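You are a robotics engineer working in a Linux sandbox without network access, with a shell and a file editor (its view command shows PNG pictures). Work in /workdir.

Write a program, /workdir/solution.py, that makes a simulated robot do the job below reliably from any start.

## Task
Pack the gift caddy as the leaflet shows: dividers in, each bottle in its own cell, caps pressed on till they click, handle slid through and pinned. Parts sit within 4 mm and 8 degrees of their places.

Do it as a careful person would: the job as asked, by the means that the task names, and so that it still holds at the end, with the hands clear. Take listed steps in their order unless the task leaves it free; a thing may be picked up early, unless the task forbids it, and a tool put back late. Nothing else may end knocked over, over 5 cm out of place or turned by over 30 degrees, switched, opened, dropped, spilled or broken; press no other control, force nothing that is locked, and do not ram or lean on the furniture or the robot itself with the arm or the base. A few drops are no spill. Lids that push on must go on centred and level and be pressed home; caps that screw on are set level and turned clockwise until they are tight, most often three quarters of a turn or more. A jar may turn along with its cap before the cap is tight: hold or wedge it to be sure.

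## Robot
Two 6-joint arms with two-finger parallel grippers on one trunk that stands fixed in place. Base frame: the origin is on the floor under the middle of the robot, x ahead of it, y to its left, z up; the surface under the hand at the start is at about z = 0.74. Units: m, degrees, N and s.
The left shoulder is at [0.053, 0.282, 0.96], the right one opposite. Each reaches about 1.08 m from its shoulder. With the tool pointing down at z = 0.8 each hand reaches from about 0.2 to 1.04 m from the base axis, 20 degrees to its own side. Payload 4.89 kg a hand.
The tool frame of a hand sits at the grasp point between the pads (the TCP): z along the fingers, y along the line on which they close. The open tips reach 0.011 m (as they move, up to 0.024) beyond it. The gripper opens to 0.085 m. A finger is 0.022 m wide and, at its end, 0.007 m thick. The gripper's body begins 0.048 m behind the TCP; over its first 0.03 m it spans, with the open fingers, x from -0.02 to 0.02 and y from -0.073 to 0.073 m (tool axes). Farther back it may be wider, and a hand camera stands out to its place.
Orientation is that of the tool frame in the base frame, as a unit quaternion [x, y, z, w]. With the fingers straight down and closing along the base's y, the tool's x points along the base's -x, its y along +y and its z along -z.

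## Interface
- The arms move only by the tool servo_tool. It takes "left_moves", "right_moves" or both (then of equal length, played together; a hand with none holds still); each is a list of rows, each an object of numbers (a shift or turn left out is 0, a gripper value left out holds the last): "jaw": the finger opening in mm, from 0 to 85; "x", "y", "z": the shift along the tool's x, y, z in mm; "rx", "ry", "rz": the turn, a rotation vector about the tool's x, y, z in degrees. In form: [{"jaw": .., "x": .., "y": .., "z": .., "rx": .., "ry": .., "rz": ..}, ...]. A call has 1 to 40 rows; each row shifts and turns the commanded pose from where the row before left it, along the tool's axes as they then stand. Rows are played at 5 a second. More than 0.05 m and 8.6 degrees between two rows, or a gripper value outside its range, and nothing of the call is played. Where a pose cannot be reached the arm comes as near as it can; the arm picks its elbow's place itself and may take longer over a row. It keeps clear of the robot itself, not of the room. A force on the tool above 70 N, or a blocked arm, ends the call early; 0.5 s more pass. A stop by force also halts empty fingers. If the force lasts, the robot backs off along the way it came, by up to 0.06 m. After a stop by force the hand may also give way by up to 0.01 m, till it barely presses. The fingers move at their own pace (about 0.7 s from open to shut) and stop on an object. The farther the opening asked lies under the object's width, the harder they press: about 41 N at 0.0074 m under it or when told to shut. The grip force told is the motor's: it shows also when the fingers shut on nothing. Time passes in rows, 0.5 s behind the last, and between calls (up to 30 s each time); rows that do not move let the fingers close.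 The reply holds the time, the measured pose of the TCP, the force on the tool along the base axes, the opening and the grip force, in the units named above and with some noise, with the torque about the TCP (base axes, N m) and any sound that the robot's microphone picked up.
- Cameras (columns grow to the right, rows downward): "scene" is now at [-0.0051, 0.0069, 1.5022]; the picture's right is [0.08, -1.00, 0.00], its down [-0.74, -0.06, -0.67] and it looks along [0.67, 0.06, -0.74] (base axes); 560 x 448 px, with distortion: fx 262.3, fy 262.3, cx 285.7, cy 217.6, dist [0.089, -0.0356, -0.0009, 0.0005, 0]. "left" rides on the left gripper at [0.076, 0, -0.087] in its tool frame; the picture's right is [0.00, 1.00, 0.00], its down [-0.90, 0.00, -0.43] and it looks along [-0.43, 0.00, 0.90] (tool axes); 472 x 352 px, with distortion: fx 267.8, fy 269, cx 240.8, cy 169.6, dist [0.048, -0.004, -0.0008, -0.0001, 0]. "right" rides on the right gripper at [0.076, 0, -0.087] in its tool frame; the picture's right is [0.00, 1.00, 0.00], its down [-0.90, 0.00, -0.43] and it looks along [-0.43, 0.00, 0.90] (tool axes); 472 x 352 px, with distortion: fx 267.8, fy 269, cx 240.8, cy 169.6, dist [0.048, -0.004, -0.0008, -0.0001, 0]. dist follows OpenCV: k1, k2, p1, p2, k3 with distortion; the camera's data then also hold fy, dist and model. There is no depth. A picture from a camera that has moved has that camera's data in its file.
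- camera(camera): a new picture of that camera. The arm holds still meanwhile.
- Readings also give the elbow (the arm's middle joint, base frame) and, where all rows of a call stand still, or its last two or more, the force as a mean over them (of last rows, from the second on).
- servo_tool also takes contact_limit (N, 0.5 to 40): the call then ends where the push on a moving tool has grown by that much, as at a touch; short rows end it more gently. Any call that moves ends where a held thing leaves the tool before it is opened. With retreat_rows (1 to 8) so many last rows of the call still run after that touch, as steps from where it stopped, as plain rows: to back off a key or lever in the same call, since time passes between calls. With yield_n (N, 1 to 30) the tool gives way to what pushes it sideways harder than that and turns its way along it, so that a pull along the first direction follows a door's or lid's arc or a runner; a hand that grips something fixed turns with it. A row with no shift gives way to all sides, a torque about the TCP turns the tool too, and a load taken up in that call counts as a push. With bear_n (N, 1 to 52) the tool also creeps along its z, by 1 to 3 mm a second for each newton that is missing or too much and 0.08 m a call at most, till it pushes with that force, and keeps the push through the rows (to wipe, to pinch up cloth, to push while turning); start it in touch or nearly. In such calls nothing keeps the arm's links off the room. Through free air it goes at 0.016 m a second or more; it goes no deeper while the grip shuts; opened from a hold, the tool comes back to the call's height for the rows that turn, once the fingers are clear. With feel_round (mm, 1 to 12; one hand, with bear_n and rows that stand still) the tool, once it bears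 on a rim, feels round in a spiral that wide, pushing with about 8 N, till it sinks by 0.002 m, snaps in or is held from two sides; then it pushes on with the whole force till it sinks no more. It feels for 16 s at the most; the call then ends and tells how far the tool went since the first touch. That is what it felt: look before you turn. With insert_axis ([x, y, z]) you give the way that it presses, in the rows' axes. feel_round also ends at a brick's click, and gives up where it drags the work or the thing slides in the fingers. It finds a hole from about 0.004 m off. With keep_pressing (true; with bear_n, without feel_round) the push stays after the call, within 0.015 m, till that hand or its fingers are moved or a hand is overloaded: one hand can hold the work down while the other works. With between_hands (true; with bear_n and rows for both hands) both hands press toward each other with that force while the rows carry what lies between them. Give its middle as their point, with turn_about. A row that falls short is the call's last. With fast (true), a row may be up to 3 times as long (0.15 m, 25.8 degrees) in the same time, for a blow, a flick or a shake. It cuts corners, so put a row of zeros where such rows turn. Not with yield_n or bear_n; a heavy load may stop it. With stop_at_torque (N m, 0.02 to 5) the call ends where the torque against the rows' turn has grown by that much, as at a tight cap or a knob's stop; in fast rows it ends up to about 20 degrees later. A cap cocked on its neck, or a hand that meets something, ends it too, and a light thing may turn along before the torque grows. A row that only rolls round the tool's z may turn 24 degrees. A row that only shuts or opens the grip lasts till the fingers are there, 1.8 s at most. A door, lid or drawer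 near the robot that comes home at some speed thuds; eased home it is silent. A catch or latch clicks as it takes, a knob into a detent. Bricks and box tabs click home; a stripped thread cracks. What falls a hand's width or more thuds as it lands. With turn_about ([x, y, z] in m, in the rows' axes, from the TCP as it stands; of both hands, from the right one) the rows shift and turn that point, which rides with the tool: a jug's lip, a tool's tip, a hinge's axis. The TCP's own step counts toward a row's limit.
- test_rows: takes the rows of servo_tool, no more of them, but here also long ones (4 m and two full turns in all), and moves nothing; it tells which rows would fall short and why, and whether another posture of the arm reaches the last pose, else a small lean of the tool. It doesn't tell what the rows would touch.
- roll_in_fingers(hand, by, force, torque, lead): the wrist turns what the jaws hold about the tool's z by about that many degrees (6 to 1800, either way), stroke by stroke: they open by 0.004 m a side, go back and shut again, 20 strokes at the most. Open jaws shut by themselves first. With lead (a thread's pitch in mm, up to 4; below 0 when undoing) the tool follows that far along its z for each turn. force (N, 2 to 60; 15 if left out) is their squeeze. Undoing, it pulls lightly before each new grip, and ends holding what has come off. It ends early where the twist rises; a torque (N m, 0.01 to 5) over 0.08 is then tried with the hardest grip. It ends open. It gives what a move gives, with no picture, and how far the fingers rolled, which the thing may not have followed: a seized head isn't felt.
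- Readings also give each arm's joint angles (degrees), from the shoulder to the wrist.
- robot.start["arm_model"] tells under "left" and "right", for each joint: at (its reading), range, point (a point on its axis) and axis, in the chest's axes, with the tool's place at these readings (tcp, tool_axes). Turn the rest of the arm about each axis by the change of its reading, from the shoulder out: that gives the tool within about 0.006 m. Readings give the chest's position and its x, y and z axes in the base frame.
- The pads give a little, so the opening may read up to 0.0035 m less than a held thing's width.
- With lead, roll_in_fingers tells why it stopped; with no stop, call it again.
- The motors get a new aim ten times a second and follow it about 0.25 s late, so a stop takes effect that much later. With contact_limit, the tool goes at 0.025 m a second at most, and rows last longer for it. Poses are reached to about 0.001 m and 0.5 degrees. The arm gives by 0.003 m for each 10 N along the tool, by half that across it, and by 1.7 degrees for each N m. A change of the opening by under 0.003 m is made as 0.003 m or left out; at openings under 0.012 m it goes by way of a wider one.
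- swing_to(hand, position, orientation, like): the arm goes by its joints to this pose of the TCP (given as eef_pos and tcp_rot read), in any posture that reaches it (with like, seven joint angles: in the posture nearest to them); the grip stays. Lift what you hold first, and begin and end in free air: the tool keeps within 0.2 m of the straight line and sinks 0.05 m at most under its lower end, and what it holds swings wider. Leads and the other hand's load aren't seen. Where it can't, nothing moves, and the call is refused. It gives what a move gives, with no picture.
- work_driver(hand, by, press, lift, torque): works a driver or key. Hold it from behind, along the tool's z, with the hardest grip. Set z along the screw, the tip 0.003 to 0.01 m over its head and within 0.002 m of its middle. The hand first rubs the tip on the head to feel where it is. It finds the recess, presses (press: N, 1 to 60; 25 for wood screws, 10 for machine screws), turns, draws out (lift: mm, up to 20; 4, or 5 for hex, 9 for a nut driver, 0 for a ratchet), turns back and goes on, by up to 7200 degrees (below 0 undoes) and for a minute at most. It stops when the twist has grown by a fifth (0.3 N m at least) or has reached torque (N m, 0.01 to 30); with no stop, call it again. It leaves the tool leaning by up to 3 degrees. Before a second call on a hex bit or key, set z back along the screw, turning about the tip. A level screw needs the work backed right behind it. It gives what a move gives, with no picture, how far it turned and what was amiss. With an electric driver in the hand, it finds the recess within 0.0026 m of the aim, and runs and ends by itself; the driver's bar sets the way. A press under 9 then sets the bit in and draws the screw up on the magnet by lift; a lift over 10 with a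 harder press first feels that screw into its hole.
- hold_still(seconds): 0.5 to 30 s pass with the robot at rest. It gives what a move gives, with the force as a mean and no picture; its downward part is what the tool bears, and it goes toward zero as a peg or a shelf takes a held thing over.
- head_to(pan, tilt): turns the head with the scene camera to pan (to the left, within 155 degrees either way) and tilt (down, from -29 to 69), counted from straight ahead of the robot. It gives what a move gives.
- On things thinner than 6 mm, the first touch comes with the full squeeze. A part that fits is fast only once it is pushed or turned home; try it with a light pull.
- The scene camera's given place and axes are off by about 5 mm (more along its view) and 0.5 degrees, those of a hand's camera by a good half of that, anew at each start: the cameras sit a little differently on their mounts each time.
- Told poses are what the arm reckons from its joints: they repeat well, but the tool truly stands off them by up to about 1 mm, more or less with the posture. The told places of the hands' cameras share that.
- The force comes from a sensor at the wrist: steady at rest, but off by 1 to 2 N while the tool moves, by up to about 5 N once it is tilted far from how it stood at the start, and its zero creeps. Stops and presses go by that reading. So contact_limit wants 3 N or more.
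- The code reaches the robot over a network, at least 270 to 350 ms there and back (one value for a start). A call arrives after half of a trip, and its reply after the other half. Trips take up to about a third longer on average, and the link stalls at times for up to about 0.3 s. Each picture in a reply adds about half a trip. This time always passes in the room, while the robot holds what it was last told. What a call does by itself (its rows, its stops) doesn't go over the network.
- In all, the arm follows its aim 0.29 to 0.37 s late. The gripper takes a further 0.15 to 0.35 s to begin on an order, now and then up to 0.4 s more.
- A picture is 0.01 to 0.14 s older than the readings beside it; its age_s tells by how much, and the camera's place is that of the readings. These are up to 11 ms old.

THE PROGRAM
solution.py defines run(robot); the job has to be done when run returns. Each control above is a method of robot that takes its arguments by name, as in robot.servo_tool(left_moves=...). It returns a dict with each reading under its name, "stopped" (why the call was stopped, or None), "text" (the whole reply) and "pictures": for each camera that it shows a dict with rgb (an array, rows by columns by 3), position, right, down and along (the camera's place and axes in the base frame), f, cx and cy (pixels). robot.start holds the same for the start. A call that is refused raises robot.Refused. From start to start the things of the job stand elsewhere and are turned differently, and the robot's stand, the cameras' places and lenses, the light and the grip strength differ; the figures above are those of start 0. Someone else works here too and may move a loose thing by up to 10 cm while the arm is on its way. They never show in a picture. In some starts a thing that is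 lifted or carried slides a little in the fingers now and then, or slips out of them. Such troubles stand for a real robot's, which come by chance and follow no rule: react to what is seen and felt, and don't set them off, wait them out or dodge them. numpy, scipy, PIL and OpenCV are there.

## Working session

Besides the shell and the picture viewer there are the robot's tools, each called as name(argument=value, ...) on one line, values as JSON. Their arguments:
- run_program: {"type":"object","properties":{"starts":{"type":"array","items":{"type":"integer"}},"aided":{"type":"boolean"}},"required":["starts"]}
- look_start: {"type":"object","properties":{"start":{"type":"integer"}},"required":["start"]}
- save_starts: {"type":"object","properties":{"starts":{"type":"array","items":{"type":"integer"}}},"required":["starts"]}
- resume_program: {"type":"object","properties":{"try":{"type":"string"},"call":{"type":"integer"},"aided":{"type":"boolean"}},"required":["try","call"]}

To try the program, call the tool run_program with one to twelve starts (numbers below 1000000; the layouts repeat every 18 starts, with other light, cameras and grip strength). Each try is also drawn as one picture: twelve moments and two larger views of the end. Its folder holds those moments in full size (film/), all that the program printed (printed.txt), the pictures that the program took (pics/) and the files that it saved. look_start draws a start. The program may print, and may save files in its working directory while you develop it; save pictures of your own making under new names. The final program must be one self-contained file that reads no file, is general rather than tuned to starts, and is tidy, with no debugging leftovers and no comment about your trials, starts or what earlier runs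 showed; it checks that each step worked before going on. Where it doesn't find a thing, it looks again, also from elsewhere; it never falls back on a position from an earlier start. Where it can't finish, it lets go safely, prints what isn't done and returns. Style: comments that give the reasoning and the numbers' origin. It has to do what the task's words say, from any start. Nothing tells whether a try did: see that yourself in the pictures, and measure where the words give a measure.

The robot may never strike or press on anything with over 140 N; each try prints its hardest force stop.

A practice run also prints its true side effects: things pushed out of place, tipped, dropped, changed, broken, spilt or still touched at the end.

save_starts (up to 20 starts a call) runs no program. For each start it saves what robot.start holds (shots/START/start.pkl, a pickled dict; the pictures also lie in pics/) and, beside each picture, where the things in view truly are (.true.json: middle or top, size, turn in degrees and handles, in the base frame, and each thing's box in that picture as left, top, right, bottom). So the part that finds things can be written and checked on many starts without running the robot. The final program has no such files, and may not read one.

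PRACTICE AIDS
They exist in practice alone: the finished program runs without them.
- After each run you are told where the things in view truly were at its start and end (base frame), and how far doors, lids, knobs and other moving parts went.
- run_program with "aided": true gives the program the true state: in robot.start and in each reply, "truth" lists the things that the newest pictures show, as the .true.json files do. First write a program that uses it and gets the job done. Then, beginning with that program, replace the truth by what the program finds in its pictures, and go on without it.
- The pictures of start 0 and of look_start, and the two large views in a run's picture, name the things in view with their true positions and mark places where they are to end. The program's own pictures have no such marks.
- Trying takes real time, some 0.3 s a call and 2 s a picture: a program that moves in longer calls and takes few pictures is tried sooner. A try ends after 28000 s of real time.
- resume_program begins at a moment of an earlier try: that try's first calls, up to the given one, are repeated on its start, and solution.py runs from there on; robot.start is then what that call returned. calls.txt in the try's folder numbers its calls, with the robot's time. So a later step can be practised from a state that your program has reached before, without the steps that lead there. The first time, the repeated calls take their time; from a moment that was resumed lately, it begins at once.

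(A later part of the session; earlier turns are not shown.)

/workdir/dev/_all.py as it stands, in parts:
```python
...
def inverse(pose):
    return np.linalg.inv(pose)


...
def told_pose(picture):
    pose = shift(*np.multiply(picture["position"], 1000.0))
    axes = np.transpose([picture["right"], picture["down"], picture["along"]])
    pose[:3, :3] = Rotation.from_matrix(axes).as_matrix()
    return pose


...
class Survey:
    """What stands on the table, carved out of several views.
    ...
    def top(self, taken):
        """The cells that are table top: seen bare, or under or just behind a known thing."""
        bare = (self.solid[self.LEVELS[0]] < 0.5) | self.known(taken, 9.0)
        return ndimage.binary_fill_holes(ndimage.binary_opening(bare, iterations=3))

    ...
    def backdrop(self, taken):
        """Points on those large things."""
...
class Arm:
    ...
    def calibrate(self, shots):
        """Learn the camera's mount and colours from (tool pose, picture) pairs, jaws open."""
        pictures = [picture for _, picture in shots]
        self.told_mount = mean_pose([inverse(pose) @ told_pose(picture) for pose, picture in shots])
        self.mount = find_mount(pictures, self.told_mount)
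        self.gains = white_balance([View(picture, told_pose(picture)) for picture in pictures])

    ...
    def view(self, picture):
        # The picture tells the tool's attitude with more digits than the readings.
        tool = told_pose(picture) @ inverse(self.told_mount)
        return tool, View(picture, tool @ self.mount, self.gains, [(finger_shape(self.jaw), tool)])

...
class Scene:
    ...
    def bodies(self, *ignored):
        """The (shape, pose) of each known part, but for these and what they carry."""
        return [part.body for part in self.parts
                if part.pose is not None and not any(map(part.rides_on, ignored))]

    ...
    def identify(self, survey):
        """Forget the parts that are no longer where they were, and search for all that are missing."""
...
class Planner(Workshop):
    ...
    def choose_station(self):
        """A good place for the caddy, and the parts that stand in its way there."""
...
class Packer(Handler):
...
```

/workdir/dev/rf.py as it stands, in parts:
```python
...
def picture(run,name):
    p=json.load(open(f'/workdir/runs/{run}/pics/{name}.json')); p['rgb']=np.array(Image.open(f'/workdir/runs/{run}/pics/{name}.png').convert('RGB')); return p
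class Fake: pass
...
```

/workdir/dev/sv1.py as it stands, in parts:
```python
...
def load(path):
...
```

```bash
cd /workdir && cat src/40_survey.py src/60_scene.py
```

```text
# ---------------------------------------------------------------------------
# Finding the things on the table
# ---------------------------------------------------------------------------

def nearest_views(views, pose, count):
    return sorted(views, key=lambda view: np.linalg.norm(view.eye - pose[:3, 3]))[:count]


class Survey:
    """What stands on the table, carved out of several views.

    A spot is empty if the bare table is seen through it from somewhere.  What no
    view carves away is solid, or was not seen.
    """

    CELL = 3.0
    CORNER = np.array([330.0, -540.0])  # the mapped patch covers what the hands can reach
    SIZE = (280, 430)
    LEVELS = (3.0, 9.0, 45.0, 82.0, 110.0, 160.0)  # foot, small parts, label, shoulder, neck, gable

    def __init__(self, views):
        self.views = views
        self.spots = self.CORNER + self.CELL * np.moveaxis(np.indices(self.SIZE), 0, -1)
        self.solid = {}
        # Glints and the rims of the blue label have the table's colour too, but in
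        # thin streaks.  They are wiped out, or they would bore through the bottles.
        bares = [cv2.erode(cv2.morphologyEx(view.table * view.clear_of(), cv2.MORPH_OPEN, np.ones((5, 5))),
                           np.ones((2, 2))) for view in views]
        for level in self.LEVELS:
            empty = np.zeros(self.SIZE, np.float32)
            for view, bare in zip(views, bares):
                pixels = view.project(self.layer(level))
                empty += sample(bare, pixels + 0.5) * view.covers(pixels)
            self.solid[level] = ramp(empty, min(1.6, 0.4 * len(views)), 0.3).astype(np.float32)

    def layer(self, level):
        return np.dstack([self.spots, np.full(self.SIZE, TABLE + level)])

    def best_views(self, pose, others, count=5):
        """The nearest views in which nothing hides this place."""
        return nearest_views([view for view in self.views if view.sees(pose[None, :3, 3], others)[0]], pose, count)

    @classmethod
    def cells(cls, points):
        return np.rint((points[..., :2] - cls.CORNER) / cls.CELL).astype(np.int32)

    @classmethod
    def footprint(cls, shape, pose, margin=0.0):
        """The cells under a shape, and within `margin` of them."""
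        outline = cv2.convexHull(cls.cells(place(pose, shape.corners))[:, ::-1].copy())
        mask = cv2.fillConvexPoly(np.zeros(cls.SIZE, np.uint8), outline, 1)
        return cv2.dilate(mask, np.ones((3, 3)), iterations=round(margin / cls.CELL)) > 0

    def known(self, taken, margin):
        """The cells under the things that are known, and within `margin` of them."""
        return np.any([np.zeros(self.SIZE, bool)] + [self.footprint(*body, margin) for body in taken], axis=0)

    def top(self, taken):
        """The cells that are table top: seen bare, or under or just behind a known thing."""
        bare = (self.solid[self.LEVELS[0]] < 0.5) | self.known(taken, 9.0)
        return ndimage.binary_fill_holes(ndimage.binary_opening(bare, iterations=3))

    def candidates(self, shape, rest, yaws, taken, small):
        """(score, place) for a shape lying as `rest`, the likeliest first: solid inside, empty round it."""
        corners = place(rest, shape.corners)
        half = int(np.hypot(*corners[:, :2].T).max() / self.CELL) + 6
        patch = self.CELL * (np.moveaxis(np.indices((2 * half + 1,) * 2), 0, -1) - half)
        # A known thing, with the shade at its foot, counts neither for nor against.
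        unknown, masks = ~self.known(taken, 9.0), []
        for level in self.LEVELS:
            points = np.dstack([patch, np.full(patch.shape[:2], level)]).reshape(-1, 3)
            distance = shape.distance(place(inverse(rest), points)).reshape(patch.shape[:2])
            inside = ndimage.binary_fill_holes(distance < 0.0)
            if inside.any():
                ring = ~inside & (distance > 3.0) & (distance < 12.0)
                masks.append((self.solid[level] * unknown, np.float32(inside / inside.sum() - ring / ring.sum())))
        best, best_yaw = np.full(self.SIZE, -1.0), np.zeros(self.SIZE)
        for yaw in yaws:
            spin = cv2.getRotationMatrix2D((half, half), yaw, 1.0)
            score = np.mean([cv2.filter2D(solid, -1, cv2.warpAffine(kernel, spin, kernel.shape))
                             for solid, kernel in masks], axis=0)
            best_yaw[score > best] = yaw
            best = np.maximum(best, score)
        # The leaflet's print has edges enough to pass for any small part.
        barred = self.known(taken, 3.0) | (small & next(self.bulk(taken)))
        # Near the patch's border, the ring round a place is not all there to be judged.
        barred |= np.pad(np.zeros(np.subtract(self.SIZE, 20), bool), 10, constant_values=True)
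        peaks = np.argwhere((best == ndimage.maximum_filter(best, 7)) & (best > 0.15) & ~barred)
        return [(best[cell], on_table(*self.spots[cell], best_yaw[cell]))
                for cell in sorted(map(tuple, peaks), key=lambda cell: -best[cell])]

    def plates(self, length, taken):
        """Middles, tilted in any way, at which a divider covers dark wood in all views and has none round it."""
        masks = [view.clear_of([body for body in taken if body[0] is not RACK]) for view in self.views]

        def wood(points):
            votes, count = 0.0, 1.0
            for view, mask in zip(self.views, masks):
                pixels = view.project(points)
                seen = sample(mask, pixels) * view.covers(pixels)
                votes, count = votes + seen * sample(view.wood, pixels), count + seen
            return (votes / count) ** 2

        # Probes lie 4 mm within its outline and 4 mm without.
        ring = np.array([point for point in box(np.linspace(-1, 1, 7), (0,), np.linspace(-1, 1, 5))
                         if np.abs(point).max() == 1.0])
        probes = np.concatenate([ring * (length / 2 + out, 0, DIVIDER_HEIGHT / 2 + out) for out in (-4, 4)])
        weights = np.repeat((1.0, -0.5), len(ring)) / len(ring)

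        def misfit(trials, volume):
            points = Rotation.from_rotvec(trials[3:].T).as_matrix() @ probes.T + trials[:3].T[..., None]
            return -ndimage.map_coordinates(volume, np.moveaxis(points, 1, 0) / self.CELL, order=1) @ weights

        # However it has fallen, it reaches down to the table or to the top of the rack.
        # The shelves beyond the table's edge and the leaflet's print are of its colour too.
        ground = ndimage.binary_erosion(self.top(taken), iterations=5) & ~next(self.bulk(taken))
        traces = ndimage.gaussian_filter((wood(self.layer(4.0)) + wood(self.layer(24.0))) * ground, 6.0)
        peaks = np.argwhere((traces == ndimage.maximum_filter(traces, 31)) & (traces > 0.03))
        for cell in sorted(map(tuple, peaks), key=lambda cell: -traces[cell])[:3]:
            corner = np.r_[self.spots[cell] - 120.0, TABLE - 9.0]
            volume = wood(corner + self.CELL * np.moveaxis(np.indices((80, 80, 54)), 0, -1))
            best = differential_evolution(misfit, [(60, 180), (60, 180), (10, 80)] + [(-2, 2)] * 3, (volume,),
                                          "rand1bin", 400, 25, tol=0.002, recombination=0.9, seed=0,
                                          polish=False, updating="deferred", vectorized=True)
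            note("  plate", round(traces[cell], 2), round(best.fun, 2), best.nit, corner + best.x[:3])  #dev
            if ndimage.map_coordinates(ground, self.cells(corner + best.x[:3])[:, None], order=0)[0]:
                yield nudge(np.r_[corner + best.x[:3], np.degrees(best.x[3:])])

    def bulk(self, taken):
        """Level by level, the cells of the large things at the back of the table: leaflet, carton, board."""
        solid = (self.solid[self.LEVELS[0]] > 0.5) & (self.spots[..., 0] > 750.0) & ~self.known(taken, 12.0)
        # What stays unseen behind a bottle is narrower than 70 mm.
        disc = cv2.getStructuringElement(cv2.MORPH_ELLIPSE, (23, 23))
        for level in self.LEVELS[1:]:
            solid = cv2.morphologyEx(np.uint8(solid & (self.solid[level] > 0.5)), cv2.MORPH_OPEN, disc) > 0
            yield solid

    def backdrop(self, taken):
        """Points on those large things."""
        points, below = [np.zeros((0, 3))], 0.0
        for solid, top in zip(self.bulk(taken), self.LEVELS[2:] + (310.0,)):
            rim = self.spots[solid & ~ndimage.binary_erosion(solid, border_value=1)][::3]
            points += [np.c_[rim, np.full(len(rim), TABLE + z)] for z in np.arange(below, top, 12.0)]
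            below = top
        return np.concatenate(points)


# ---------------------------------------------------------------------------
# What is known about the table
# ---------------------------------------------------------------------------

class Scene:
    """The parts in the leaflet's order, where they are, and what else is in the way."""

    def __init__(self):
        self.caddy = Part("caddy", CADDY_KIND)
        self.rack = Part("rack", RACK_KIND)
        self.dividers = [Part("long divider", LONG_KIND, self.caddy, shift(z=FLOOR))] + [
            Part("short divider", SHORT_KIND, self.caddy, shift(x, 0, FLOOR) @ turn(z=90)) for x in (-23, 23)]
        self.bottles = [Part(name + " bottle", BOTTLE_KIND, self.caddy, shift(*cell, FLOOR))
                        for name, cell in CELLS.items()]
        self.caps = [Part("cap", CAP_KIND, bottle, shift(z=BOTTLE_HEIGHT - 17.0)) for bottle in self.bottles]
        self.handle = Part("handle", HANDLE_KIND, self.caddy, shift(-1, 0, HOLE))
        self.pin = Part("pin", PIN_KIND, self.handle, shift(PIN_HOLE, 0, 12) @ turn(y=90))
        self.parts = [self.caddy, self.rack] + self.dividers + self.bottles + self.caps + [self.handle, self.pin]
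        self.backdrop = np.zeros((0, 3))
        self.top = None

    def bodies(self, *ignored):
        """The (shape, pose) of each known part, but for these and what they carry."""
        return [part.body for part in self.parts
                if part.pose is not None and not any(map(part.rides_on, ignored))]

    def missing(self):
        return [part for part in self.parts if part.pose is None]

    def askew(self, part):
        """Whether this is a fallen divider."""
        return part in self.dividers and part.holder is None

    def straightened(self, divider):
        """A divider's pose, or if it leans with a corner in one of the rack's slots, that in line with the slot."""
        for slot in SLOTS if self.rack.pose is not None else ():
            local = inverse(self.rack.pose @ slot) @ divider.pose
            x, y, z = min(place(local, divider.kind.shape.corners), key=lambda corner: corner[2])
            # The slots are up to 140 mm long and 14 deep.
            if abs(x) < 75.0 and abs(y) < 7.0 and z < 11.0 and abs(local[1, 1]) > 0.85:
                righting = Rotation.align_vectors([(0, local[1, 1], 0)], [local[:3, 1]])[0].as_matrix()
                local[:3, :3], local[1, 3] = righting @ local[:3, :3], 0.0
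                return self.rack.pose @ slot @ local
        return divider.pose

    def obstacles(self, *ignored):
        return Obstacles(np.concatenate(
            [self.backdrop] + [place(pose, shape.skin) for shape, pose in self.bodies(*ignored)]))

    @contextlib.contextmanager
    def supposing(self, poses):
        """For planning: let these parts stand at other poses (None: gone) for a while."""
        before = [(part.holder, part.local) for part in poses]
        for part, pose in poses.items():
            part.put(None, pose)
        try:
            yield
        finally:
            for part, (holder, local) in zip(poses, before):
                part.holder, part.local = holder, local

    def room_map(self, *ignored):
        """For each cell of the table, how far it is to the nearest thing or edge."""
        free = self.top.copy()
        for shape, pose in self.bodies(*ignored):
            free[Survey.footprint(shape, pose)] = False
        return ndimage.distance_transform_edt(np.pad(free, 1))[1:-1, 1:-1] * Survey.CELL

    def free_places(self, part, rest, trouble, movable=()):
        """Poses for a part to lie as `rest`, best first: little `trouble` (in mm), much room.

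        Places from which `movable` parts must first be cleared come later.
        """
        room, cleared = self.room_map(part), self.room_map(part, *movable)
        plan = np.unique(np.round(place(rest, part.kind.shape.skin)[:, :2] / 10.0), axis=0) * 10.0
        spots = np.array(box(range(460, 881, 15), range(-330, 481, 15), (0,)))[:, :2]
        found = []
        for yaw in range(-180, 180, 15) if part.kind.has_heading(rest) else [0]:
            cells = Survey.cells(spots[:, None] + plan @ turn(z=yaw)[:2, :2].T)
            cells = tuple(np.moveaxis(np.clip(cells, 0, np.array(Survey.SIZE) - 1), -1, 0))
            crowding = 45.0 - np.minimum(room[cells], 45.0)
            costs = 8.0 * crowding.max(1) + 30.0 * crowding.mean(1)
            found += [(cost + trouble(x, y, yaw), x, y, yaw)
                      for (x, y), cost, margin in zip(spots, costs, cleared[cells].min(1)) if margin > 18.0]
        for _, x, y, yaw in sorted(found):
            yield on_table(x, y, yaw) @ rest

    def fit(self, part, views, slack, frame=None, pose=None):
        """Lay a part onto its edges, beginning at `pose` or where it is believed to be."""
        with self.supposing({part: part.pose if pose is None else pose}):
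            others = [other.body for other in self.parts if other is not part and other.pose is not None]
            fit = Fit(*part.body, views, slack, others, frame)  #dev
            show(part, fit)  #dev
            return fit  #dev
            return Fit(*part.body, views, slack, others, frame)

    def fit_on_table(self, part, views, slack, pose=None):
        """Fit a part that can only have slid and turned on what it stands on."""
        pose = part.pose if pose is None else pose
        # The same slack at the ends of a long part means less of a turn.
        yaw = min(np.degrees(slack / np.abs(part.kind.shape.bounds[:, :2]).max()), 12.0) * part.kind.has_heading(pose)
        return self.fit(part, views, (slack, slack, 0, 0, 0, yaw), shift(*pose[:3, 3]), pose)

    def fit_in_seat(self, part, views):
        """Fit a part in its place, where it may stand proud.

        Given much slack, a single picture lets it drift along the line of sight,
        so the farther fit has to be plainly better.
        """
        seat, reach = part.base.pose @ part.seat, (part.kind.enough / 2.0 + 2.0) * part.kind.inward
        near = self.fit(part, views, (2, 2, 2, 0, 0, 0), pose=seat)
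        far = self.fit(part, views, np.r_[2.0 + np.abs(reach), 0, 0, 0], pose=seat @ shift(*-reach))
        if part is self.handle:
            # Short of the far gable it hangs askew in the near one, whose hole allows 7 degrees.
            hanging = [self.fit(part, views, (12, 1, 1, 0, 7, 5), seat @ shift(x=-GABLE_IN), seat @ shift(x=-short))
                       for short in range(35, 160, 20)]
            far = max([far] + hanging, key=lambda fit: fit.share + 0.1 * (fit is far))
        return far if far.share > near.share + 0.2 / len(views) ** 2 else near

    def spot(self, survey, part, count=1, rest=None):
        """Up to `count` places where such a part lies, carved out and then checked by its edges."""
        shape, found = part.kind.shape, []
        rest = part.kind.rest if rest is None else rest
        turns, small = part.kind.has_heading(rest), part.kind in (CAP_KIND, HANDLE_KIND, PIN_KIND)
        candidates = survey.candidates(shape, rest, range(0, 360, 6) if turns else [0], self.bodies(), small)
        # Carving does not tell a thing's ends apart, the short pin's heading only roughly,
        # and not whether a cap stands or lies.
        yaws = (0, 20, -20, 180, 160, 200) if part.kind is PIN_KIND else (0, 180)[:1 + turns]
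        guesses = [turn(z=yaw) @ rest for yaw in yaws]
        if part.kind is CAP_KIND:
            guesses += [turn(z=yaw) @ CAP_KIND.lying for yaw in range(0, 180, 20)]
        for number, (score, pose) in enumerate(candidates[:count + 24]):
            if len(found) >= count and number >= count + 3:
                break
            views = survey.best_views(pose @ rest, self.bodies())
            fit = max((self.fit_on_table(part, views, 9.0, pose @ guess) for guess in guesses),
                      key=lambda fit: fit.share)
            note("  spot", part.name, round(score, 2), round(fit.share, 2), fit.count, fit.pose[:2, 3])  #dev
            # Clutter finds up to 0.65 of the edges and carves poorly; the part itself finds 0.7 and more.
            worth = fit.share + score / 4.0
            if worth > 0.8 and all(apart((shape, other), (shape, fit.pose)) > 0.0 for _, other in found):
                found.append((worth, fit.pose))
        return [pose for _, pose in sorted(found, key=lambda find: -find[0])[:count]]

    def identify(self, survey):
        """Forget the parts that are no longer where they were, and search for all that are missing."""
        for part in self.parts:
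            if part.holder is self.rack:
                if part.pose is None or not stands_dark(*part.body, survey.views, self.bodies(self.rack)):
                    part.put(None, None)
            elif part.holder is None and part.pose is not None:
                fit = self.fit_on_table(part, survey.best_views(part.pose, self.bodies(part)), 4.0)
                part.pose = fit.pose if fit.share > 0.6 else None
        if self.caddy.pose is None:
            for pose in self.spot(survey, self.caddy):
                front = label_in_front(pose, survey.views, self.bodies())
                if front is not None:
                    self.caddy.pose = pose if front else pose @ turn(z=180.0)
        self.read_rack(survey)
        # A part that got lost on its way in may have dropped into its place.
        for part in self.missing():
            if part.tried and part.base.pose is not None:
                seat = part.base.pose @ part.seat
                fit = self.fit_in_seat(part, nearest_views(survey.views, seat, 8))
                # In the caddy's shade the long divider has a green value of 25, the bare wood one of 75.
                if (stands_dark(LONG_DIVIDER, seat, survey.views, self.bodies(), 50.0) if part.kind is LONG_KIND
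                        else fit.share > 0.62):
                    part.put(part.base, fit.pose)
        self.find_bottles(survey, BOTTLE_KIND.rest)
        for parts in ([self.handle], self.caps, [self.pin]):
            self.find(survey, parts)
        self.find_bottles(survey, BOTTLE_KIND.lying)

    def find(self, survey, parts):
        """Search for those of these like parts that are lost."""
        lost = [part for part in parts if part.local is None]
        if lost:
            for part, pose in zip(lost, self.spot(survey, lost[0], len(lost))):
                part.pose = pose

    def read_rack(self, survey):
        """Search for the lost dividers: fallen, if the rack is known from before, and then in its slots."""
        # If only one short divider is there, it is the one whose turn has not yet come.
        lost = [divider for divider in self.dividers[:1] + self.dividers[:0:-1] if divider.local is None]
        if self.rack.pose is not None:
            for divider in lost:
                divider.pose = self.spot_fallen(survey, divider)
        self.find(survey, [self.rack])
        if self.rack.pose is not None:
            for divider, slot in itertools.product(lost, SLOTS):
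                free = divider.local is None and all(other.local is not slot for other in self.dividers)
                if free and stands_dark(divider.kind.shape, self.rack.pose @ slot, survey.views,
                                        self.bodies(self.rack)):
                    divider.holder, divider.local = self.rack, slot

    def spot_fallen(self, survey, divider):
        """Where a divider lies, leans or stands outside the rack's slots, or None."""
        for middle in survey.plates(np.ptp(divider.kind.shape.corners[:, 0]), self.bodies()):
            views = survey.best_views(middle, self.bodies(), 8)
            # Its outline is the same with the slots up or down.
            rough = [self.fit(divider, views, (3, 3, 3, 6, 3, 3), middle,
                              middle @ turn(x=flip) @ shift(z=-DIVIDER_HEIGHT / 2)) for flip in (0, 180)]
            fit = max((self.fit(divider, views, (2, 2, 2, 4, 2, 2), middle, first.pose) for first in rough),
                      key=lambda fit: fit.share)
            slotted = any(np.less(gap(self.rack.pose @ slot @ twin, fit.pose), (4.0, 6.0)).all()
                          for slot in SLOTS for twin in HALF_TURNS)
            if fit.share > 0.65 and not slotted:
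                return fit.pose
        return None

    def find_bottles(self, survey, rest):
        lost = [bottle for bottle in self.bottles if bottle.local is None]
        if lost:
            poses = self.spot(survey, lost[0], len(lost), rest)
            wanted = [self.bottles.index(bottle) for bottle in lost]
            votes = np.array([label_votes(pose, survey.views, self.bodies() + [
                (BOTTLE, other) for other in poses if other is not pose]) for pose in poses]).reshape(-1, 6)
            note(votes.round(2).tolist())  #dev
            # A label's own colour gets 0.3 and more, any other 0.05 at most.
            for row, column in zip(*linear_sum_assignment(-votes[:, wanted])):
                if votes[row, wanted[column]] > 0.15:
                    lost[column].pose = poses[row]


class Obstacles:
    """Points on the things that a hand, its load and its arm must keep clear of."""

    FAR = 40.0          # larger gaps are not told apart
    ARM_RADIUS = 60.0
    GUARD = 130.0       # the robot itself stops an arm's middle line about this far from the other's
    TRUNK = 260.0       # and a wrist about this far from the trunk's axis

    def __init__(self, points):
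        self.points, self.spines = points, []

    def add_arm(self, arm, pose, joints, loaded=True):
        """Count the other arm in, standing so."""
        links, hand = arm.kinematics.spine(joints)
        ball = self.ARM_RADIUS * unit(np.array(box(*[(-1, 0, 1)] * 3), float))
        skins = [place(pose, hand_shape(arm.jaw).skin[::3]), (links[:, None] + ball).reshape(-1, 3)]
        if arm.load and loaded:
            skins.append(place(pose @ arm.hold, arm.load.kind.shape.skin))
        self.points = np.concatenate([self.points] + skins)
        self.spines.append((links, hand))
        return self

    def gap(self, shape, pose):
        corners = place(pose, shape.bounds)
        near = self.within(corners, self.FAR)
        local = place(inverse(pose), near)
        close = (local > shape.bounds[0] - self.FAR) & (local < shape.bounds[-1] + self.FAR)
        return shape.distance(local[close.all(1)]).min(initial=self.FAR)

    def within(self, points, reach):
        return self.points[((self.points > points.min(0) - reach) & (self.points < points.max(0) + reach)).all(1)]

    def arm_gap(self, kinematics, joints):
        links, hand = kinematics.spine(joints)
        reach = self.ARM_RADIUS + self.FAR
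        gaps = [cdist(links, self.within(links, reach)).min(initial=reach) - self.ARM_RADIUS,
                links[:, 2].min() - TABLE - self.ARM_RADIUS, np.hypot(*links[-8:, :2].T).min() - self.TRUNK]
        for other_links, other_hand in self.spines:
            gaps += [cdist(np.r_[links, hand], other_links).min() - self.GUARD,
                     cdist(links, other_hand).min() - self.GUARD]
        return min(gaps)
```

```bash
cd /workdir && cat src/70_workshop.py src/50_hands.py; cat dev/rl.py; cat runs/046_start151/pics/003_right.json
```

```text
# ---------------------------------------------------------------------------
# Getting about
# ---------------------------------------------------------------------------

class Workshop:
    """Both arms over the scene: looking round, and moving without touching anything."""

    # Poses of the left hand (x, y, z, yaw, lean) from which, with their mirror images
    # for the right one, each spot of the table is seen from several sides.
    OUTLOOKS = ((600, 330, 1100, 0, 20), (600, 330, 1100, 90, 0), (740, 330, 1090, 90, 25),
                (830, 330, 1090, 130, 25), (780, 300, 1090, 0, -5), (700, 330, 1090, -90, 20),
                (620, 300, 1080, -70, -20))
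    MIDDLE = 75.0   # y of the middle of the laid table
    HOVER = 60.0    # from this far above a grip the camera has the part in its middle
    OPENING = 16.0  # the jaws come down this much wider than the part

    def __init__(self, robot):
        self.robot = robot
        self.arms = [Arm(robot, "left"), Arm(robot, "right")]
        self.scene = Scene()
        self.setbacks = 0  # in the present step

    def move_both(self, goals):
        rows = {}
        for arm, goal in zip(self.arms, goals):
            rows[arm.name + "_moves"] = rows_through(arm.pose, line(arm.pose, goal, arm.STRIDE))
            if not arm.load:
                rows[arm.name + "_moves"][0]["jaw"] = 85.0
        count = max(map(len, rows.values())) + 1
        reply = self.robot.servo_tool(fast=True, **{
            name: moves + [{}] * (count - len(moves)) for name, moves in rows.items()})
        for arm in self.arms:
            arm.read(reply)
        for arm in self.arms:
            arm.check_load()
        if reply["stopped"]:
            raise Failed(f"the hands were stopped: {reply['stopped']}")

    def take_views(self, ahead, outward, twist):
        """Pictures from both hands at the outlooks, which are shifted and turned by so much."""
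        shots = [[(arm.start_pose, self.robot.start["pictures"][arm.name])] if arm.mount is None else []
                 for arm in self.arms]
        for x, y, z, yaw, lean in self.OUTLOOKS:
            self.move_both([shift(x + ahead, self.MIDDLE + arm.side * (y + outward - self.MIDDLE), z)
                            @ pointing_down(arm.side * (yaw + twist), lean) for arm in self.arms])
            for arm, taken in zip(self.arms, shots):
                taken.append((arm.pose, arm.snap()))
        self.move_both([self.parking(arm) for arm in self.arms])
        views = []
        for arm, taken in zip(self.arms, shots):
            if arm.mount is None:
                arm.calibrate(taken)
            for tool, view in (arm.view(picture) for _, picture in taken):
                if arm.load:
                    view.hands.append((arm.load.kind.shape, tool @ arm.hold))
                views.append(view)
        return views

    def survey(self):
        """Look the table over from above everything on it, and from elsewhere while a part is missing."""
        scene, views = self.scene, []
        for offset in ((0, 0, 0), (-70, 0, -20), (-30, 70, 15)):
            views += self.take_views(*offset)
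            survey = Survey(views)
            scene.identify(survey)
            scene.backdrop = survey.backdrop(scene.bodies())
            scene.top = survey.top(scene.bodies())
            note("survey: missing", [part.name for part in scene.missing()])  #dev
            if not scene.missing():
                break

    @staticmethod
    def parking(arm):
        return shift(450, arm.side * 490, 1080) @ pointing_down()

    def other(self, arm):
        return self.arms[1 - self.arms.index(arm)]

    def park(self, arm):
        if max(gap(arm.pose, self.parking(arm))) > 20.0:
            self.travel(arm, self.parking(arm))

    def make_room(self, arm):
        """Park the other arm; if this one bars its way, this one has to go first."""
        try:
            self.park(self.other(arm))
        except Failed:
            self.park(arm)
            self.park(self.other(arm))

    def comfort(self, arm, poses, jaw, obstacles):
        """The least room, in mm, that the hand and the arm have at these poses.

        A degree of a joint's remaining range counts as one mm.
        """
        least = obstacles.FAR
        for pose in poses:
            least = min(least, obstacles.gap(hand_shape(jaw), pose))
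            if least < 0.0:
                return least
            joints = arm.kinematics.posture(pose)
            least = min(least, arm.kinematics.margin(joints))
            if least < 0.0:
                return least
            least = min(least, obstacles.arm_gap(arm.kinematics, joints))
        return least

    def reaches(self, arm, pose, grip):
        """Whether, with the other arm parked, there is a free way to a part at this pose."""
        hover = drawn_back(pose @ grip.pose, self.HOVER)
        return bool(self.route(arm, hover, grip.width + self.OPENING, self.parking(self.other(arm))))

    def route(self, arm, goal, jaw=None, other_at=None):
        """The legs of the lowest free way up, across and down to `goal`, or None."""
        other = self.other(arm)
        stance = (other.pose, other.joints) if other_at is None else (other_at, other.kinematics.posture(other_at))
        obstacles = self.scene.obstacles(arm.load).add_arm(other, *stance)
        bodies = [(hand_shape(max(arm.jaw, round(jaw or 0))), np.eye(4))]
        if arm.load:
            bodies.append((arm.load.kind.shape, arm.hold))

        def room(pose):
            return min(obstacles.gap(shape, pose @ local) for shape, local in bodies)

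        def via(pose, height):
            """Above `pose`, and nearer to the shoulder if that is out of reach."""
            lowest = min(place(pose @ local, shape.corners)[:, 2].min() for shape, local in bodies)
            pose = raised(pose, max(TABLE + height - lowest, 0.0))
            for _ in range(8):
                joints = arm.kinematics.posture(pose)
                if joints is not None and joints[2] > 15.0:
                    break
                pose = shift(*(25.0 * unit(arm.kinematics.points[0] - pose[:3, 3])[:2])) @ pose
            return pose

        def room_along(legs):
            """Least room on the way; straight up or down, that of the end will do."""
            least, joints = obstacles.FAR, arm.joints
            for leg, allowance in zip(legs, (18.0 - room(arm.pose), 0.0, 0.0, 0.0, 18.0 - room(goal))):
                for pose in leg:
                    joints = arm.kinematics.solve(pose, joints)
                    if arm.kinematics.margin(joints) < -3.0:
                        return -90.0
                    # The arm is drawn amply, so what passed in planning may pass here.
                    least = min(least, room(pose) + max(allowance, 0.0),
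                                obstacles.arm_gap(arm.kinematics, joints) + 5.0)
                    if least < 0.0:
                        return least
            return least

        # Someone may have moved a thing, so long ways pass over the caddy's height anyway.
        near = np.linalg.norm((goal - arm.pose)[:2, 3]) < 40.0
        best = (-90.0, None)
        # Detours lead round the other arm, or back from the leaflet to where a long load can turn.
        none, aside, back = shift(), shift(y=arm.side * 200.0), shift(x=-200.0)
        detours = ((none, none), (aside, none), (back, none), (back, back), (aside, aside))
        for detour, height, long_way in itertools.product(detours, (0, 185, 230, 320)[not near:], (False, True)):
            above = [via(pose, height) for pose in (arm.pose, detour[0] @ arm.pose, detour[1] @ goal, goal)]
            ways = list(zip([arm.pose] + above, above + [goal], (False, False, long_way, False, False)))
            least = room_along([line(a, b, 20.0, turned) for a, b, turned in ways])
            best = max(best, (least, ways), key=lambda option: option[0])
            if least > 15.0:
                break
        note("  travel", arm.name, goal[:3, 3], "room", round(best[0]), "h", height, long_way, detour[0][:2, 3], detour[1][:2, 3])  #dev
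        if best[0] < 4.0:
            return None
        return [line(a, b, arm.STRIDE, turned) for a, b, turned in best[1]
                if turned or max(gap(a, b)) > 0.01] or [[goal]]

    def travel(self, arm, goal, jaw=None):
        legs = self.route(arm, goal, jaw)
        if legs is None:
            raise Failed(f"the {arm.name} arm has no free way")
        arm.follow(legs, jaw)


# ---------------------------------------------------------------------------
# The hands
# ---------------------------------------------------------------------------

class Arm:
    """One arm with its hand and camera."""

    STRIDE = 60.0  # mm a row through free air

    def __init__(self, robot, name):
        self.robot, self.name = robot, name
        self.side = 1.0 if name == "left" else -1.0
        self.kinematics = Kinematics(robot.start, name)
        self.load = None  # the part in the fingers
        self.grip = None  # how it was taken
        self.clicked = False
        self.told_mount = self.mount = self.gains = None
        self.read(robot.start)
        self.start_pose = self.pose

    def read(self, reply):
        self.pose = shift(*np.multiply(reply[self.name + "_eef_pos"], 1000.0))
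        self.pose[:3, :3] = Rotation.from_quat(reply[self.name + "_tcp_rot"]).as_matrix()
        self.joints = np.array(reply[self.name + "_joint angles"])[self.kinematics.used]
        self.width = reply[self.name + "_grip_width"] * 1000.0
        self.force = np.array(reply[self.name + "_wrist_force"])
        self.clicked |= any(sound in str(reply.get("heard")) for sound in ("snap", "click"))

    @property
    def hold(self):
        """The load's pose in the tool frame."""
        return self.load.local

    def check_load(self):
        if self.load and self.width < 0.5 * self.grip.width:
            part, self.load = self.load, None
            part.put(None, None)
            raise Failed(f"the {part.name} slipped out of the fingers")

    def play(self, poses, jaw=None, **options):
        """Run through these poses; tells why the call was stopped, or None.

        The rows count from the measured pose, so errors do not add up.
        """
        rows = rows_through(self.pose, poses)
        if jaw is not None:
            rows[0]["jaw"] = float(np.clip(jaw, 0.0, 85.0))
        for first in range(0, len(rows), 40):
            reply = self.robot.servo_tool(**{self.name + "_moves": rows[first:first + 40]}, **options)
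            self.read(reply)
            note("   stop", self.name, reply["stopped"][:75], self.force) if reply["stopped"] else 0  #dev
            self.check_load()
            if reply["stopped"]:
                return reply["stopped"]
            if "out of reach" in reply["text"] and gap(self.pose, poses[:first + 40][-1])[0] > 5.0:
                raise Failed(f"the {self.name} arm fell short")
        return None

    def move(self, *goals, jaw=None):
        """Go straight from goal to goal, where nothing should be in the way."""
        legs = [line(a, b, 40.0) for a, b in zip((self.pose,) + goals, goals)]
        self.follow(legs, jaw)

    def follow(self, legs, jaw=None):
        # A row at rest after each leg keeps the arm from cutting the corner.
        stopped = self.play([pose for leg in legs for pose in leg + leg[-1:]], jaw, fast=True)
        if stopped:
            raise Failed(f"the {self.name} hand was stopped: {stopped}")

    def feel(self, goals, limit, step=5.0):
        """Go slowly through these goals; tells whether the push grew by `limit` on the way."""
        legs = [line(a, b, step) for a, b in zip([self.pose] + goals, goals)]
        return bool(self.play([pose for leg in legs for pose in leg], contact_limit=limit))

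    def set_jaw(self, jaw):
        self.play([self.pose], jaw)

    def snap(self):
        return self.robot.camera(camera=self.name)["pictures"][self.name]

    def calibrate(self, shots):
        """Learn the camera's mount and colours from (tool pose, picture) pairs, jaws open."""
        pictures = [picture for _, picture in shots]
        self.told_mount = mean_pose([inverse(pose) @ told_pose(picture) for pose, picture in shots])
        self.mount = find_mount(pictures, self.told_mount)
        self.gains = white_balance([View(picture, told_pose(picture)) for picture in pictures])

    def aimed(self, target, yaw, dip, distance):
        """The tool's pose for the camera to look at `target` from that side, so steeply and from so far."""
        # The camera looks 25 degrees across its own tool.
        pose = pointing_down(yaw, dip - 65.0)
        return shift(*(target - place(pose @ self.mount, (0.0, 0.0, distance)))) @ pose

    def view(self, picture):
        # The picture tells the tool's attitude with more digits than the readings.
        tool = told_pose(picture) @ inverse(self.told_mount)
        return tool, View(picture, tool @ self.mount, self.gains, [(finger_shape(self.jaw), tool)])

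    def look(self):
        self.pose, view = self.view(self.snap())
        return view

    @property
    def jaw(self):
        return min(max(round(self.width), 0), 85)
"""load a run: views with calibrated mounts"""
import sys,glob,pickle,os
sys.path.insert(0,'/workdir/dev')
from lib import *
import _all
_all.note=lambda *a:None
_all.show=lambda *a:None
def load_run(name):
    d=f'/workdir/runs/{name}'
    log=pickle.load(open(d+'/log.pkl','rb'))
    states=sorted(glob.glob(d+'/state*.pkl'))
    st=[s for s in (pickle.load(open(f,'rb')) for f in states) if s['arms'][0].get('mount') is not None][0]
    views={}; last=log[0][2]
    for i,(n,kw,r) in enumerate(log):
        if n=='camera':
            h=kw['camera']
            if h=='scene': continue
            a=st['arms'][h=='right']; p=r['pictures'][h]
            tool=told_pose(p)@inverse(a['told_mount'])
            v=View(p,tool@a['mount'],a['gains'],[(finger_shape(min(max(round(last[h+'_grip_width']*1000),0),85)),tool)]); v.tool=tool; v.hand=h
            views[i]=v
        elif 'left_eef_pos' in r: last=r
    return log,views,st
def crop(v,pts,size=420,pad=14,marks=None):
    uv=v.project(pts); h,w=v.rgb.shape[:2]
    x0,y0=np.maximum(uv.min(0)-pad,0).astype(int); x1,y1=np.minimum(uv.max(0)+pad,(w,h)).astype(int)
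    s=size/max(x1-x0,y1-y0)
    im=Image.fromarray(v.rgb[y0:y1,x0:x1]).resize((int((x1-x0)*s),int((y1-y0)*s)),Image.BICUBIC); d=ImageDraw.Draw(im)
    if marks is not None:
        for u,q in (v.project(marks)-(x0,y0)+.5)*s: d.rectangle([u-.5,q-.5,u+.5,q+.5],fill=(0,255,0))
    return im
def overlay(v,shape,pose,size=420,pad=14):
    o=Outline(shape,pose,v,[],5.0,[np.eye(4)])
    return crop(v,place(pose,shape.corners),size,pad,place(pose,o.points))
_all.six=six
{"position": [0.5578, -0.1801, 1.2068], "right": [0.0025, 1.0, 0.003], "down": [0.995, -0.0028, 0.0993], "along": [0.0994, 0.0027, -0.995], "f": 267.8, "cx": 240.8, "cy": 169.6, "fy": 269.0, "dist": [0.048, -0.004, -0.0008, -0.0001, 0], "model": "radial", "age_s": 0.035}
```

```bash
cd /workdir/dev && cat > h32.py <<'E'
from rf import *
import _all
run='046_start151'
r=Fake(); r.start=pickle.load(open("/workdir/shots/151/start.pkl",'rb')); P=Packer(r)
names=[os.path.basename(f)[:-5] for f in sorted(glob.glob(f'/workdir/runs/{run}/pics/*t.json'))][:16]
views=[]
for a in P.arms:
    pics=[picture(run,n) for n in names if n.endswith(a.name)]
    told=inverse(a.pose)@told_pose(pics[0])
    a.calibrate([(told_pose(p)@inverse(told),p) for p in pics]); views+=[a.view(p)[1] for p in pics]
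    print(a.name,six(inverse(a.told_mount)@a.mount),a.gains)
_all.note=lambda *a:print(*a)
S=P.scene; s=Survey(views); S.identify(s); S.backdrop=s.backdrop(S.bodies()); S.top=s.top(S.bodies())
for p in S.parts: print(p.name, None if p.pose is None else six(p.pose))
_all.note=lambda *a:None
st,way=P.choose_station(); print(six(st),[(p.name,six(p.pose)) for p in way])
E
python3 h32.py 2>&1 | tail -70
```

```text
left [ 1.66  3.38  0.25 -0.19  0.05  0.05] [0.98 1.03 1.07]
right [-0.18 -2.28 -5.38 -0.38 -0.12 -0.08] [1.18 1.17 1.19]
  spot caddy 0.52 0.91 2407 [ 880.29 -170.23]
  spot caddy 0.33 0.35 825 [ 937.46 -181.17]
  spot caddy 0.3 0.37 1000 [ 851.43 -164.52]
  spot caddy 0.28 0.25 692 [ 867.01 -128.16]
  spot rack 0.95 0.97 826 [624.21 345.2 ]
  spot rack 0.59 0.5 490 [1050.48    5.51]
  spot rack 0.51 0.54 514 [1012.81   51.45]
  spot rack 0.45 0.51 425 [1082.98  326.36]
  spot blue bottle 0.95 0.82 1294 [ 730.86 -226.8 ]
  spot blue bottle 0.88 0.9 1501 [605.19 104.19]
  spot blue bottle 0.79 0.86 1442 [ 823.79 -330.37]
  spot blue bottle 0.79 0.84 1223 [889.28 -59.65]
  spot blue bottle 0.79 0.82 1279 [ 554.28 -161.16]
  spot blue bottle 0.76 0.83 1283 [896.67  51.75]
  spot blue bottle 0.42 0.0 0 [ 981. -180.]
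  spot blue bottle 0.41 0.0 0 [ 984. -195.]
  spot blue bottle 0.33 0.18 270 [815.37 518.94]
[[0.0, 0.0, -0.31, 0.0, 0.0, 0.74], [0.0, 0.0, 0.38, 0.0, 0.0, 0.01], [0.0, 0.0, -0.53, 0.0, 0.93, 0.0], [0.0, 0.64, -0.39, 0.0, 0.0, 0.02], [0.0, 0.0, -0.17, 0.58, 0.01, 0.0], [0.55, 0.0, -0.24, 0.0, 0.0, 0.0]]
  spot handle 0.98 0.92 1508 [787.85 436.67]
  spot handle 0.43 0.3 478 [502.07  -5.98]
  spot handle 0.42 0.34 523 [503.05 173.89]
  spot handle 0.42 0.33 499 [501.98 237.12]
  spot cap 0.99 0.85 649 [ 639.54 -140.53]
  spot cap 0.98 0.94 766 [602.7    2.19]
  spot cap 0.98 0.94 760 [749.85 160.71]
  spot cap 0.98 0.91 732 [620.49 175.48]
  spot cap 0.96 0.93 760 [762.44  18.8 ]
  spot cap 0.96 0.94 770 [715.73  34.99]
  spot cap 0.77 0.48 375 [915.91 435.51]
  spot cap 0.58 0.0 0 [ 975. -225.]
  spot cap 0.47 1.0 16 [ 970.55 -177.99]
  spot pin 0.93 0.85 951 [902.85 451.05]
  spot pin 0.84 0.26 276 [ 653.01 -132.29]
  spot pin 0.82 0.25 248 [ 633.18 -153.82]
  spot pin 0.82 0.28 295 [ 632.6  -126.45]
caddy [ 880.29 -170.23  740.      0.      0.    -11.06]
rack [624.21 345.2  740.     0.     0.    71.04]
long divider [657.31 333.83 746.     0.     0.    71.04]
short divider [624.21 345.2  746.     0.     0.    71.04]
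short divider [591.1  356.57 746.     0.     0.    71.04]
blue bottle [ 554.28 -161.16  740.      0.      0.      0.  ]
green bottle [889.28 -59.65 740.     0.     0.     0.  ]
white bottle [ 730.86 -226.8   740.      0.      0.      0.  ]
purple bottle [896.67  51.75 740.     0.     0.     0.  ]
red bottle [ 823.79 -330.37  740.      0.      0.      0.  ]
yellow bottle [605.19 104.19 740.     0.     0.     0.  ]
cap [749.85 160.71 740.     0.     0.     0.  ]
cap [602.7    2.19 740.     0.     0.     0.  ]
cap [715.73  34.99 740.     0.     0.     0.  ]
cap [762.44  18.8  740.     0.     0.     0.  ]
cap [620.49 175.48 740.     0.     0.     0.  ]
cap [ 970.55 -177.99  752.5   -44.43   81.82   44.43]
handle [ 787.85  436.67  748.     -0.     -0.   -108.18]
pin [902.85 451.05 749.     0.     0.    90.69]
[670. -90. 740.   0.   0.  15.] []
```

```bash
cd /workdir; sed -n 95,215p src/30_camera.py; cat dev/idt.py; cat dev/ed.py
```

```text
        mask = np.ones(self.rgb.shape[:2], np.float32)
        for shape, pose in self.hands + list(others):
            for corners in shape.solids:
                pixels = self.project(place(pose, corners))
                pixels = pixels[np.abs(pixels).max(1) < 2e3]
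                if len(pixels) > 2 and self.covers(pixels, -60.0).any():
                    cv2.fillConvexPoly(mask, cv2.convexHull(np.rint(pixels).astype(np.int32)), 0.0)
        return cv2.erode(mask, np.ones((5, 5)))


def white_balance(views):
    """Gains for red, green and blue that give the table its known colour."""
    spots = np.array(box(range(550, 900, 10), range(-300, 500, 10), (TABLE,)))
    colours = []
    for view in views:
        pixels = view.project(spots)
        colours.append(sample(view.rgb, pixels[view.covers(pixels)]))
    colours = np.concatenate(colours).astype(float)
    colours = colours[colours.sum(1) > 200.0]
    # The table is the bluest thing that covers much of this patch.
    blueness = colours[:, 2] / (colours[:, 0] + 1.0)
    return TABLE_COLOUR / np.median(colours[blueness > 0.85 * np.percentile(blueness, 75)], axis=0)


class Outline:
    """The edges of a shape that a view should show, and the picture across them."""

    STEP = 0.25  # pixels between the samples across an edge

    def __init__(self, shape, pose, view, others, reach, moves):
        points, along, first, second = np.moveaxis(shape.edges, 1, 0)
        eye = place(inverse(pose), view.eye)
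        sight = unit(eye - points)
        facing = np.array([(first * sight).sum(1), (second * sight).sum(1)])
        rim = (facing.min(0) <= 0.0) & (facing.max(0) > 0.0)
        crease = (facing.min(0) > 0.1) & ((first * second).sum(1) < 0.6)
        keep = np.flatnonzero(rim | crease)
        keep = keep[~shape.hides(eye, points[keep] + 0.5 * sight[keep], -0.05)]
        keep = keep[view.sees(place(pose, points[keep]), others)]
        self.view, self.points, self.rim = view, points[keep], rim[keep]
        self.pixels = view.project(place(pose, self.points))
        tangent = unit(view.project(place(pose, self.points + 0.1 * along[keep])) - self.pixels)
        outward = view.project(place(pose, self.points + 0.1 * (first + second)[keep])) - self.pixels
        self.normal = tangent[:, ::-1] * (1.0, -1.0)
        self.normal *= np.where((self.normal * outward).sum(1) < 0.0, -1.0, 1.0)[:, None]
        # Pixels that each edge point goes outward with each of the small `moves`.
        self.slopes = np.transpose([self.moved(pose @ move) for move in moves])
        if len(keep):
            self._read(tangent, reach, shape.opacity)

    def moved(self, pose):
        return ((self.view.project(place(pose, self.points)) - self.pixels) * self.normal).sum(1)

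    def _read(self, tangent, reach, opacity):
        self.offsets = np.arange(-reach, reach + self.STEP / 2, self.STEP)
        across = self.pixels[:, None] + self.offsets[:, None] * self.normal[:, None]
        # The lens blurs light, not pixel values: in light an edge is steepest
        # at its true place, however soft the picture is.
        light = np.mean([sample(self.view.light, across + side * tangent[:, None])
                         for side in (-0.8, 0.0, 0.8)], axis=0)
        change = ndimage.gaussian_filter1d(light, 0.7 / self.STEP, axis=1, order=1, mode="nearest")
        self.contrast = np.linalg.norm(change, axis=2) / self.STEP
        levels = 255.0 * self.contrast / (GAMMA * (light.mean(2) + 0.003) ** (1.0 - 1.0 / GAMMA))
        # No part has the table's colour, so it can only lie outside a rim, or behind glass.
        inside = opacity * sample(self.view.table, across - 2.0 * self.normal[:, None])
        outside = opacity * sample(self.view.table, across + 2.0 * self.normal[:, None])
        fits = (1.0 - inside) * np.where(self.rim[:, None], 0.7 + 0.3 * outside, 0.7 * (1.0 - outside))
        middle = self.contrast[:, 1:-1]
        peak = np.pad((middle > self.contrast[:, :-2]) & (middle >= self.contrast[:, 2:]), ((0, 0), (1, 1)))
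        # Grain and wood figure change by up to 3 levels a pixel, edges by 8 and more.
        self.strength = peak * fits * ramp(levels, 2.0, 12.0)

    def nearest(self, expected, within):
        """Where the picture's best edge near `expected` lies, and how sure it is."""
        score = self.strength * np.exp(-0.5 * ((self.offsets - expected[:, None]) / within) ** 2)
        rows, best = np.arange(len(score)), np.clip(score.argmax(1), 1, len(self.offsets) - 2)
        a, b, c = (self.contrast[rows, best + k] for k in (-1, 0, 1))
        vertex = np.clip(0.5 * (a - c) / np.minimum(a - 2.0 * b + c, -1e-6), -0.5, 0.5)
        return self.offsets[best] + vertex * self.STEP, self.strength[rows, best]


class Fit:
    """A shape laid onto its edges in one or more views.

    `slack` tells how far it may be shifted along and turned about each of its own
    axes, or those of `frame` (0: not at all).  `share` is the part of the expected
    edges that were found, and `count` their number.
    """

    def __init__(self, shape, pose, views, slack, others=(), frame=None):
        frame = np.eye(4) if frame is None else inverse(pose) @ frame
        back = inverse(frame)
        self.pose, self.share, self.count = pose, 0.0, 0
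        self.slack = np.array(slack, float)
        self.spread = self.slack.copy()  #dev
        moves = [frame @ nudge(step) @ back for step in 0.001 * np.diag(self.slack)]
        for searching in (True, False, False):
            outlines = [Outline(shape, self.pose, view, others, 40.0 if searching else 5.0, moves)
                        for view in views]
            self.outlines = [outline for outline in outlines if len(outline.points)]
            self.expected = sum(len(outline.points) for outline in self.outlines)
            if self.expected < 12:
                self.share, self.count = 0.0, 0
                return
            for outline in self.outlines:
                outline.slopes *= 1000.0
            slopes = np.concatenate([outline.slopes for outline in self.outlines])
            gone = back @ inverse(pose) @ self.pose @ frame
            step = self._search(slopes) if searching else self._refine(slopes, gone)
            self.pose = self.pose @ frame @ nudge(step * self.slack) @ back

    def _search(self, slopes):
        """Try poses all over the slack, then ever closer round the best one."""
        strength = np.concatenate([outline.strength for outline in self.outlines])
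        some = np.linspace(0, len(slopes) - 1, min(len(slopes), 400)).astype(int)
        slopes, strength = slopes[some], strength[some]
        free = np.count_nonzero(self.slack)
        trials = np.random.default_rng(0).uniform(-1.0, 1.0, (2500, 6)) * (self.slack > 0)
        best, span, middle = np.zeros(6), 1.0, strength.shape[1] // 2
        for _ in range(4):
            pitch = span * np.sqrt((slopes ** 2).sum(1).mean()) / len(trials) ** (1.0 / free)
from h5 import *
import json,_all
L=[]; _all.note=lambda *a:L.append(' '.join(map(str,a)))
for n in sys.argv[1:]:
    V,st=survey_views(n); S=Scene(); t=time.time(); L.clear(); sv=Survey(V); S.identify(sv)
    old=Scene()
    for p,v in zip(old.parts,st['parts']): p.local=v['local']; p.holder=None if v['holder'] is None else old.parts[v['holder']]
    d=[max([min([np.linalg.norm((p.pose-q.pose)[:3,3]) for q in old.parts if q.kind is p.kind and q.pose is not None and (p.kind is not BOTTLE_KIND or q.name==p.name)] or [999]) for p in S.parts if p.pose is not None])]
    print(n,'missing',[p.name for p in S.missing()],'maxdiff',np.round(d,1),f'{time.time()-t:.0f}s',flush=True)
    open(f'/tmp/idt_{n}.txt','w').write('\n'.join(L))
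import re
def sub(f,a,b):
    p='/workdir/src/'+f; s=open(p).read(); assert s.count(a)==1,(f,a,s.count(a)); open(p,'w').write(s.replace(a,b))
def between(f,a,b,new):
    p='/workdir/src/'+f; s=open(p).read(); i=s.index(a); j=s.index(b,i) if b else len(s); open(p,'w').write(s[:i]+new+s[j:])
```

```bash
cd /workdir && ls runs | awk -F_ '{print $1}' | uniq -c | tail -22; for d in runs/*; do if [ -f $d/pics/002_left.png ]; then echo -n "$(basename $d) "; fi; done; echo; ls shots | tr '\n' ' '; nproc; df -h /workdir | tail -1
```

```text
      1 023
      1 024
      1 025
      1 026
     12 027
      1 028
      1 029
      8 030
      1 031
     12 032
     12 033
     12 034
      1 035
      1 037
      1 038
      1 039
     12 040
      6 042
      1 043
      1 044
      1 045
     12 046
027_start80 027_start81 027_start82 027_start83 027_start84 027_start85 027_start86 027_start87 027_start88 027_start89 027_start90 027_start91 030_start80 030_start81 030_start82 030_start83 030_start84 030_start86 030_start87 030_start89 032_start100 032_start101 032_start102 032_start109 032_start92 032_start93 032_start94 032_start95 032_start96 032_start97 032_start98 032_start99 033_start103 033_start104 033_start105 033_start106 033_start107 033_start108 033_start110 033_start111 033_start113 033_start115 033_start116 033_start117 034_start112 034_start114 034_start118 034_start119 034_start120 034_start121 034_start122 034_start123 034_start124 034_start125 034_start126 034_start127 040_start128 040_start129 040_start130 040_start131 040_start132 040_start133 040_start134 040_start135 040_start136 040_start137 040_start138 040_start139 042_start133 042_start137 042_start80 042_start81 042_start82 042_start83 046_start140 046_start141 046_start142 046_start143 046_start144 046_start145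 046_start146 046_start147 046_start148 046_start149 046_start150 046_start151 
0 1 10 11 12 121 124 13 133 137 14 15 151 16 17 2 3 4 5 6 7 8 9 2
/dev/vda        252G   14G   68G  18% /
```

save_starts(starts=[112,114,118,119,120,122,123,125,126,127,128,129,130,131,132,134])

```text
shots/112: start.pkl, pics/000_scene.true.json, pics/000_right.true.json, pics/000_left.true.json
shots/114: start.pkl, pics/000_scene.true.json, pics/000_right.true.json, pics/000_left.true.json
shots/118: start.pkl, pics/000_scene.true.json, pics/000_right.true.json, pics/000_left.true.json
shots/119: start.pkl, pics/000_scene.true.json, pics/000_right.true.json, pics/000_left.true.json
shots/120: start.pkl, pics/000_scene.true.json, pics/000_right.true.json, pics/000_left.true.json
shots/122: start.pkl, pics/000_scene.true.json, pics/000_right.true.json, pics/000_left.true.json
shots/123: start.pkl, pics/000_scene.true.json, pics/000_right.true.json, pics/000_left.true.json
shots/125: start.pkl, pics/000_scene.true.json, pics/000_right.true.json, pics/000_left.true.json
shots/126: start.pkl, pics/000_scene.true.json, pics/000_right.true.json, pics/000_left.true.json
shots/127: start.pkl, pics/000_scene.true.json, pics/000_right.true.json, pics/000_left.true.json
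shots/128: start.pkl, pics/000_scene.true.json, pics/000_right.true.json, pics/000_left.true.json
shots/129: start.pkl, pics/000_scene.true.json, pics/000_right.true.json, pics/000_left.true.json
shots/130: start.pkl, pics/000_scene.true.json, pics/000_right.true.json, pics/000_left.true.json
shots/131: start.pkl, pics/000_scene.true.json, pics/000_right.true.json, pics/000_left.true.json
shots/132: start.pkl, pics/000_scene.true.json, pics/000_right.true.json, pics/000_left.true.json
shots/134: start.pkl, pics/000_scene.true.json, pics/000_right.true.json, pics/000_left.true.json
```

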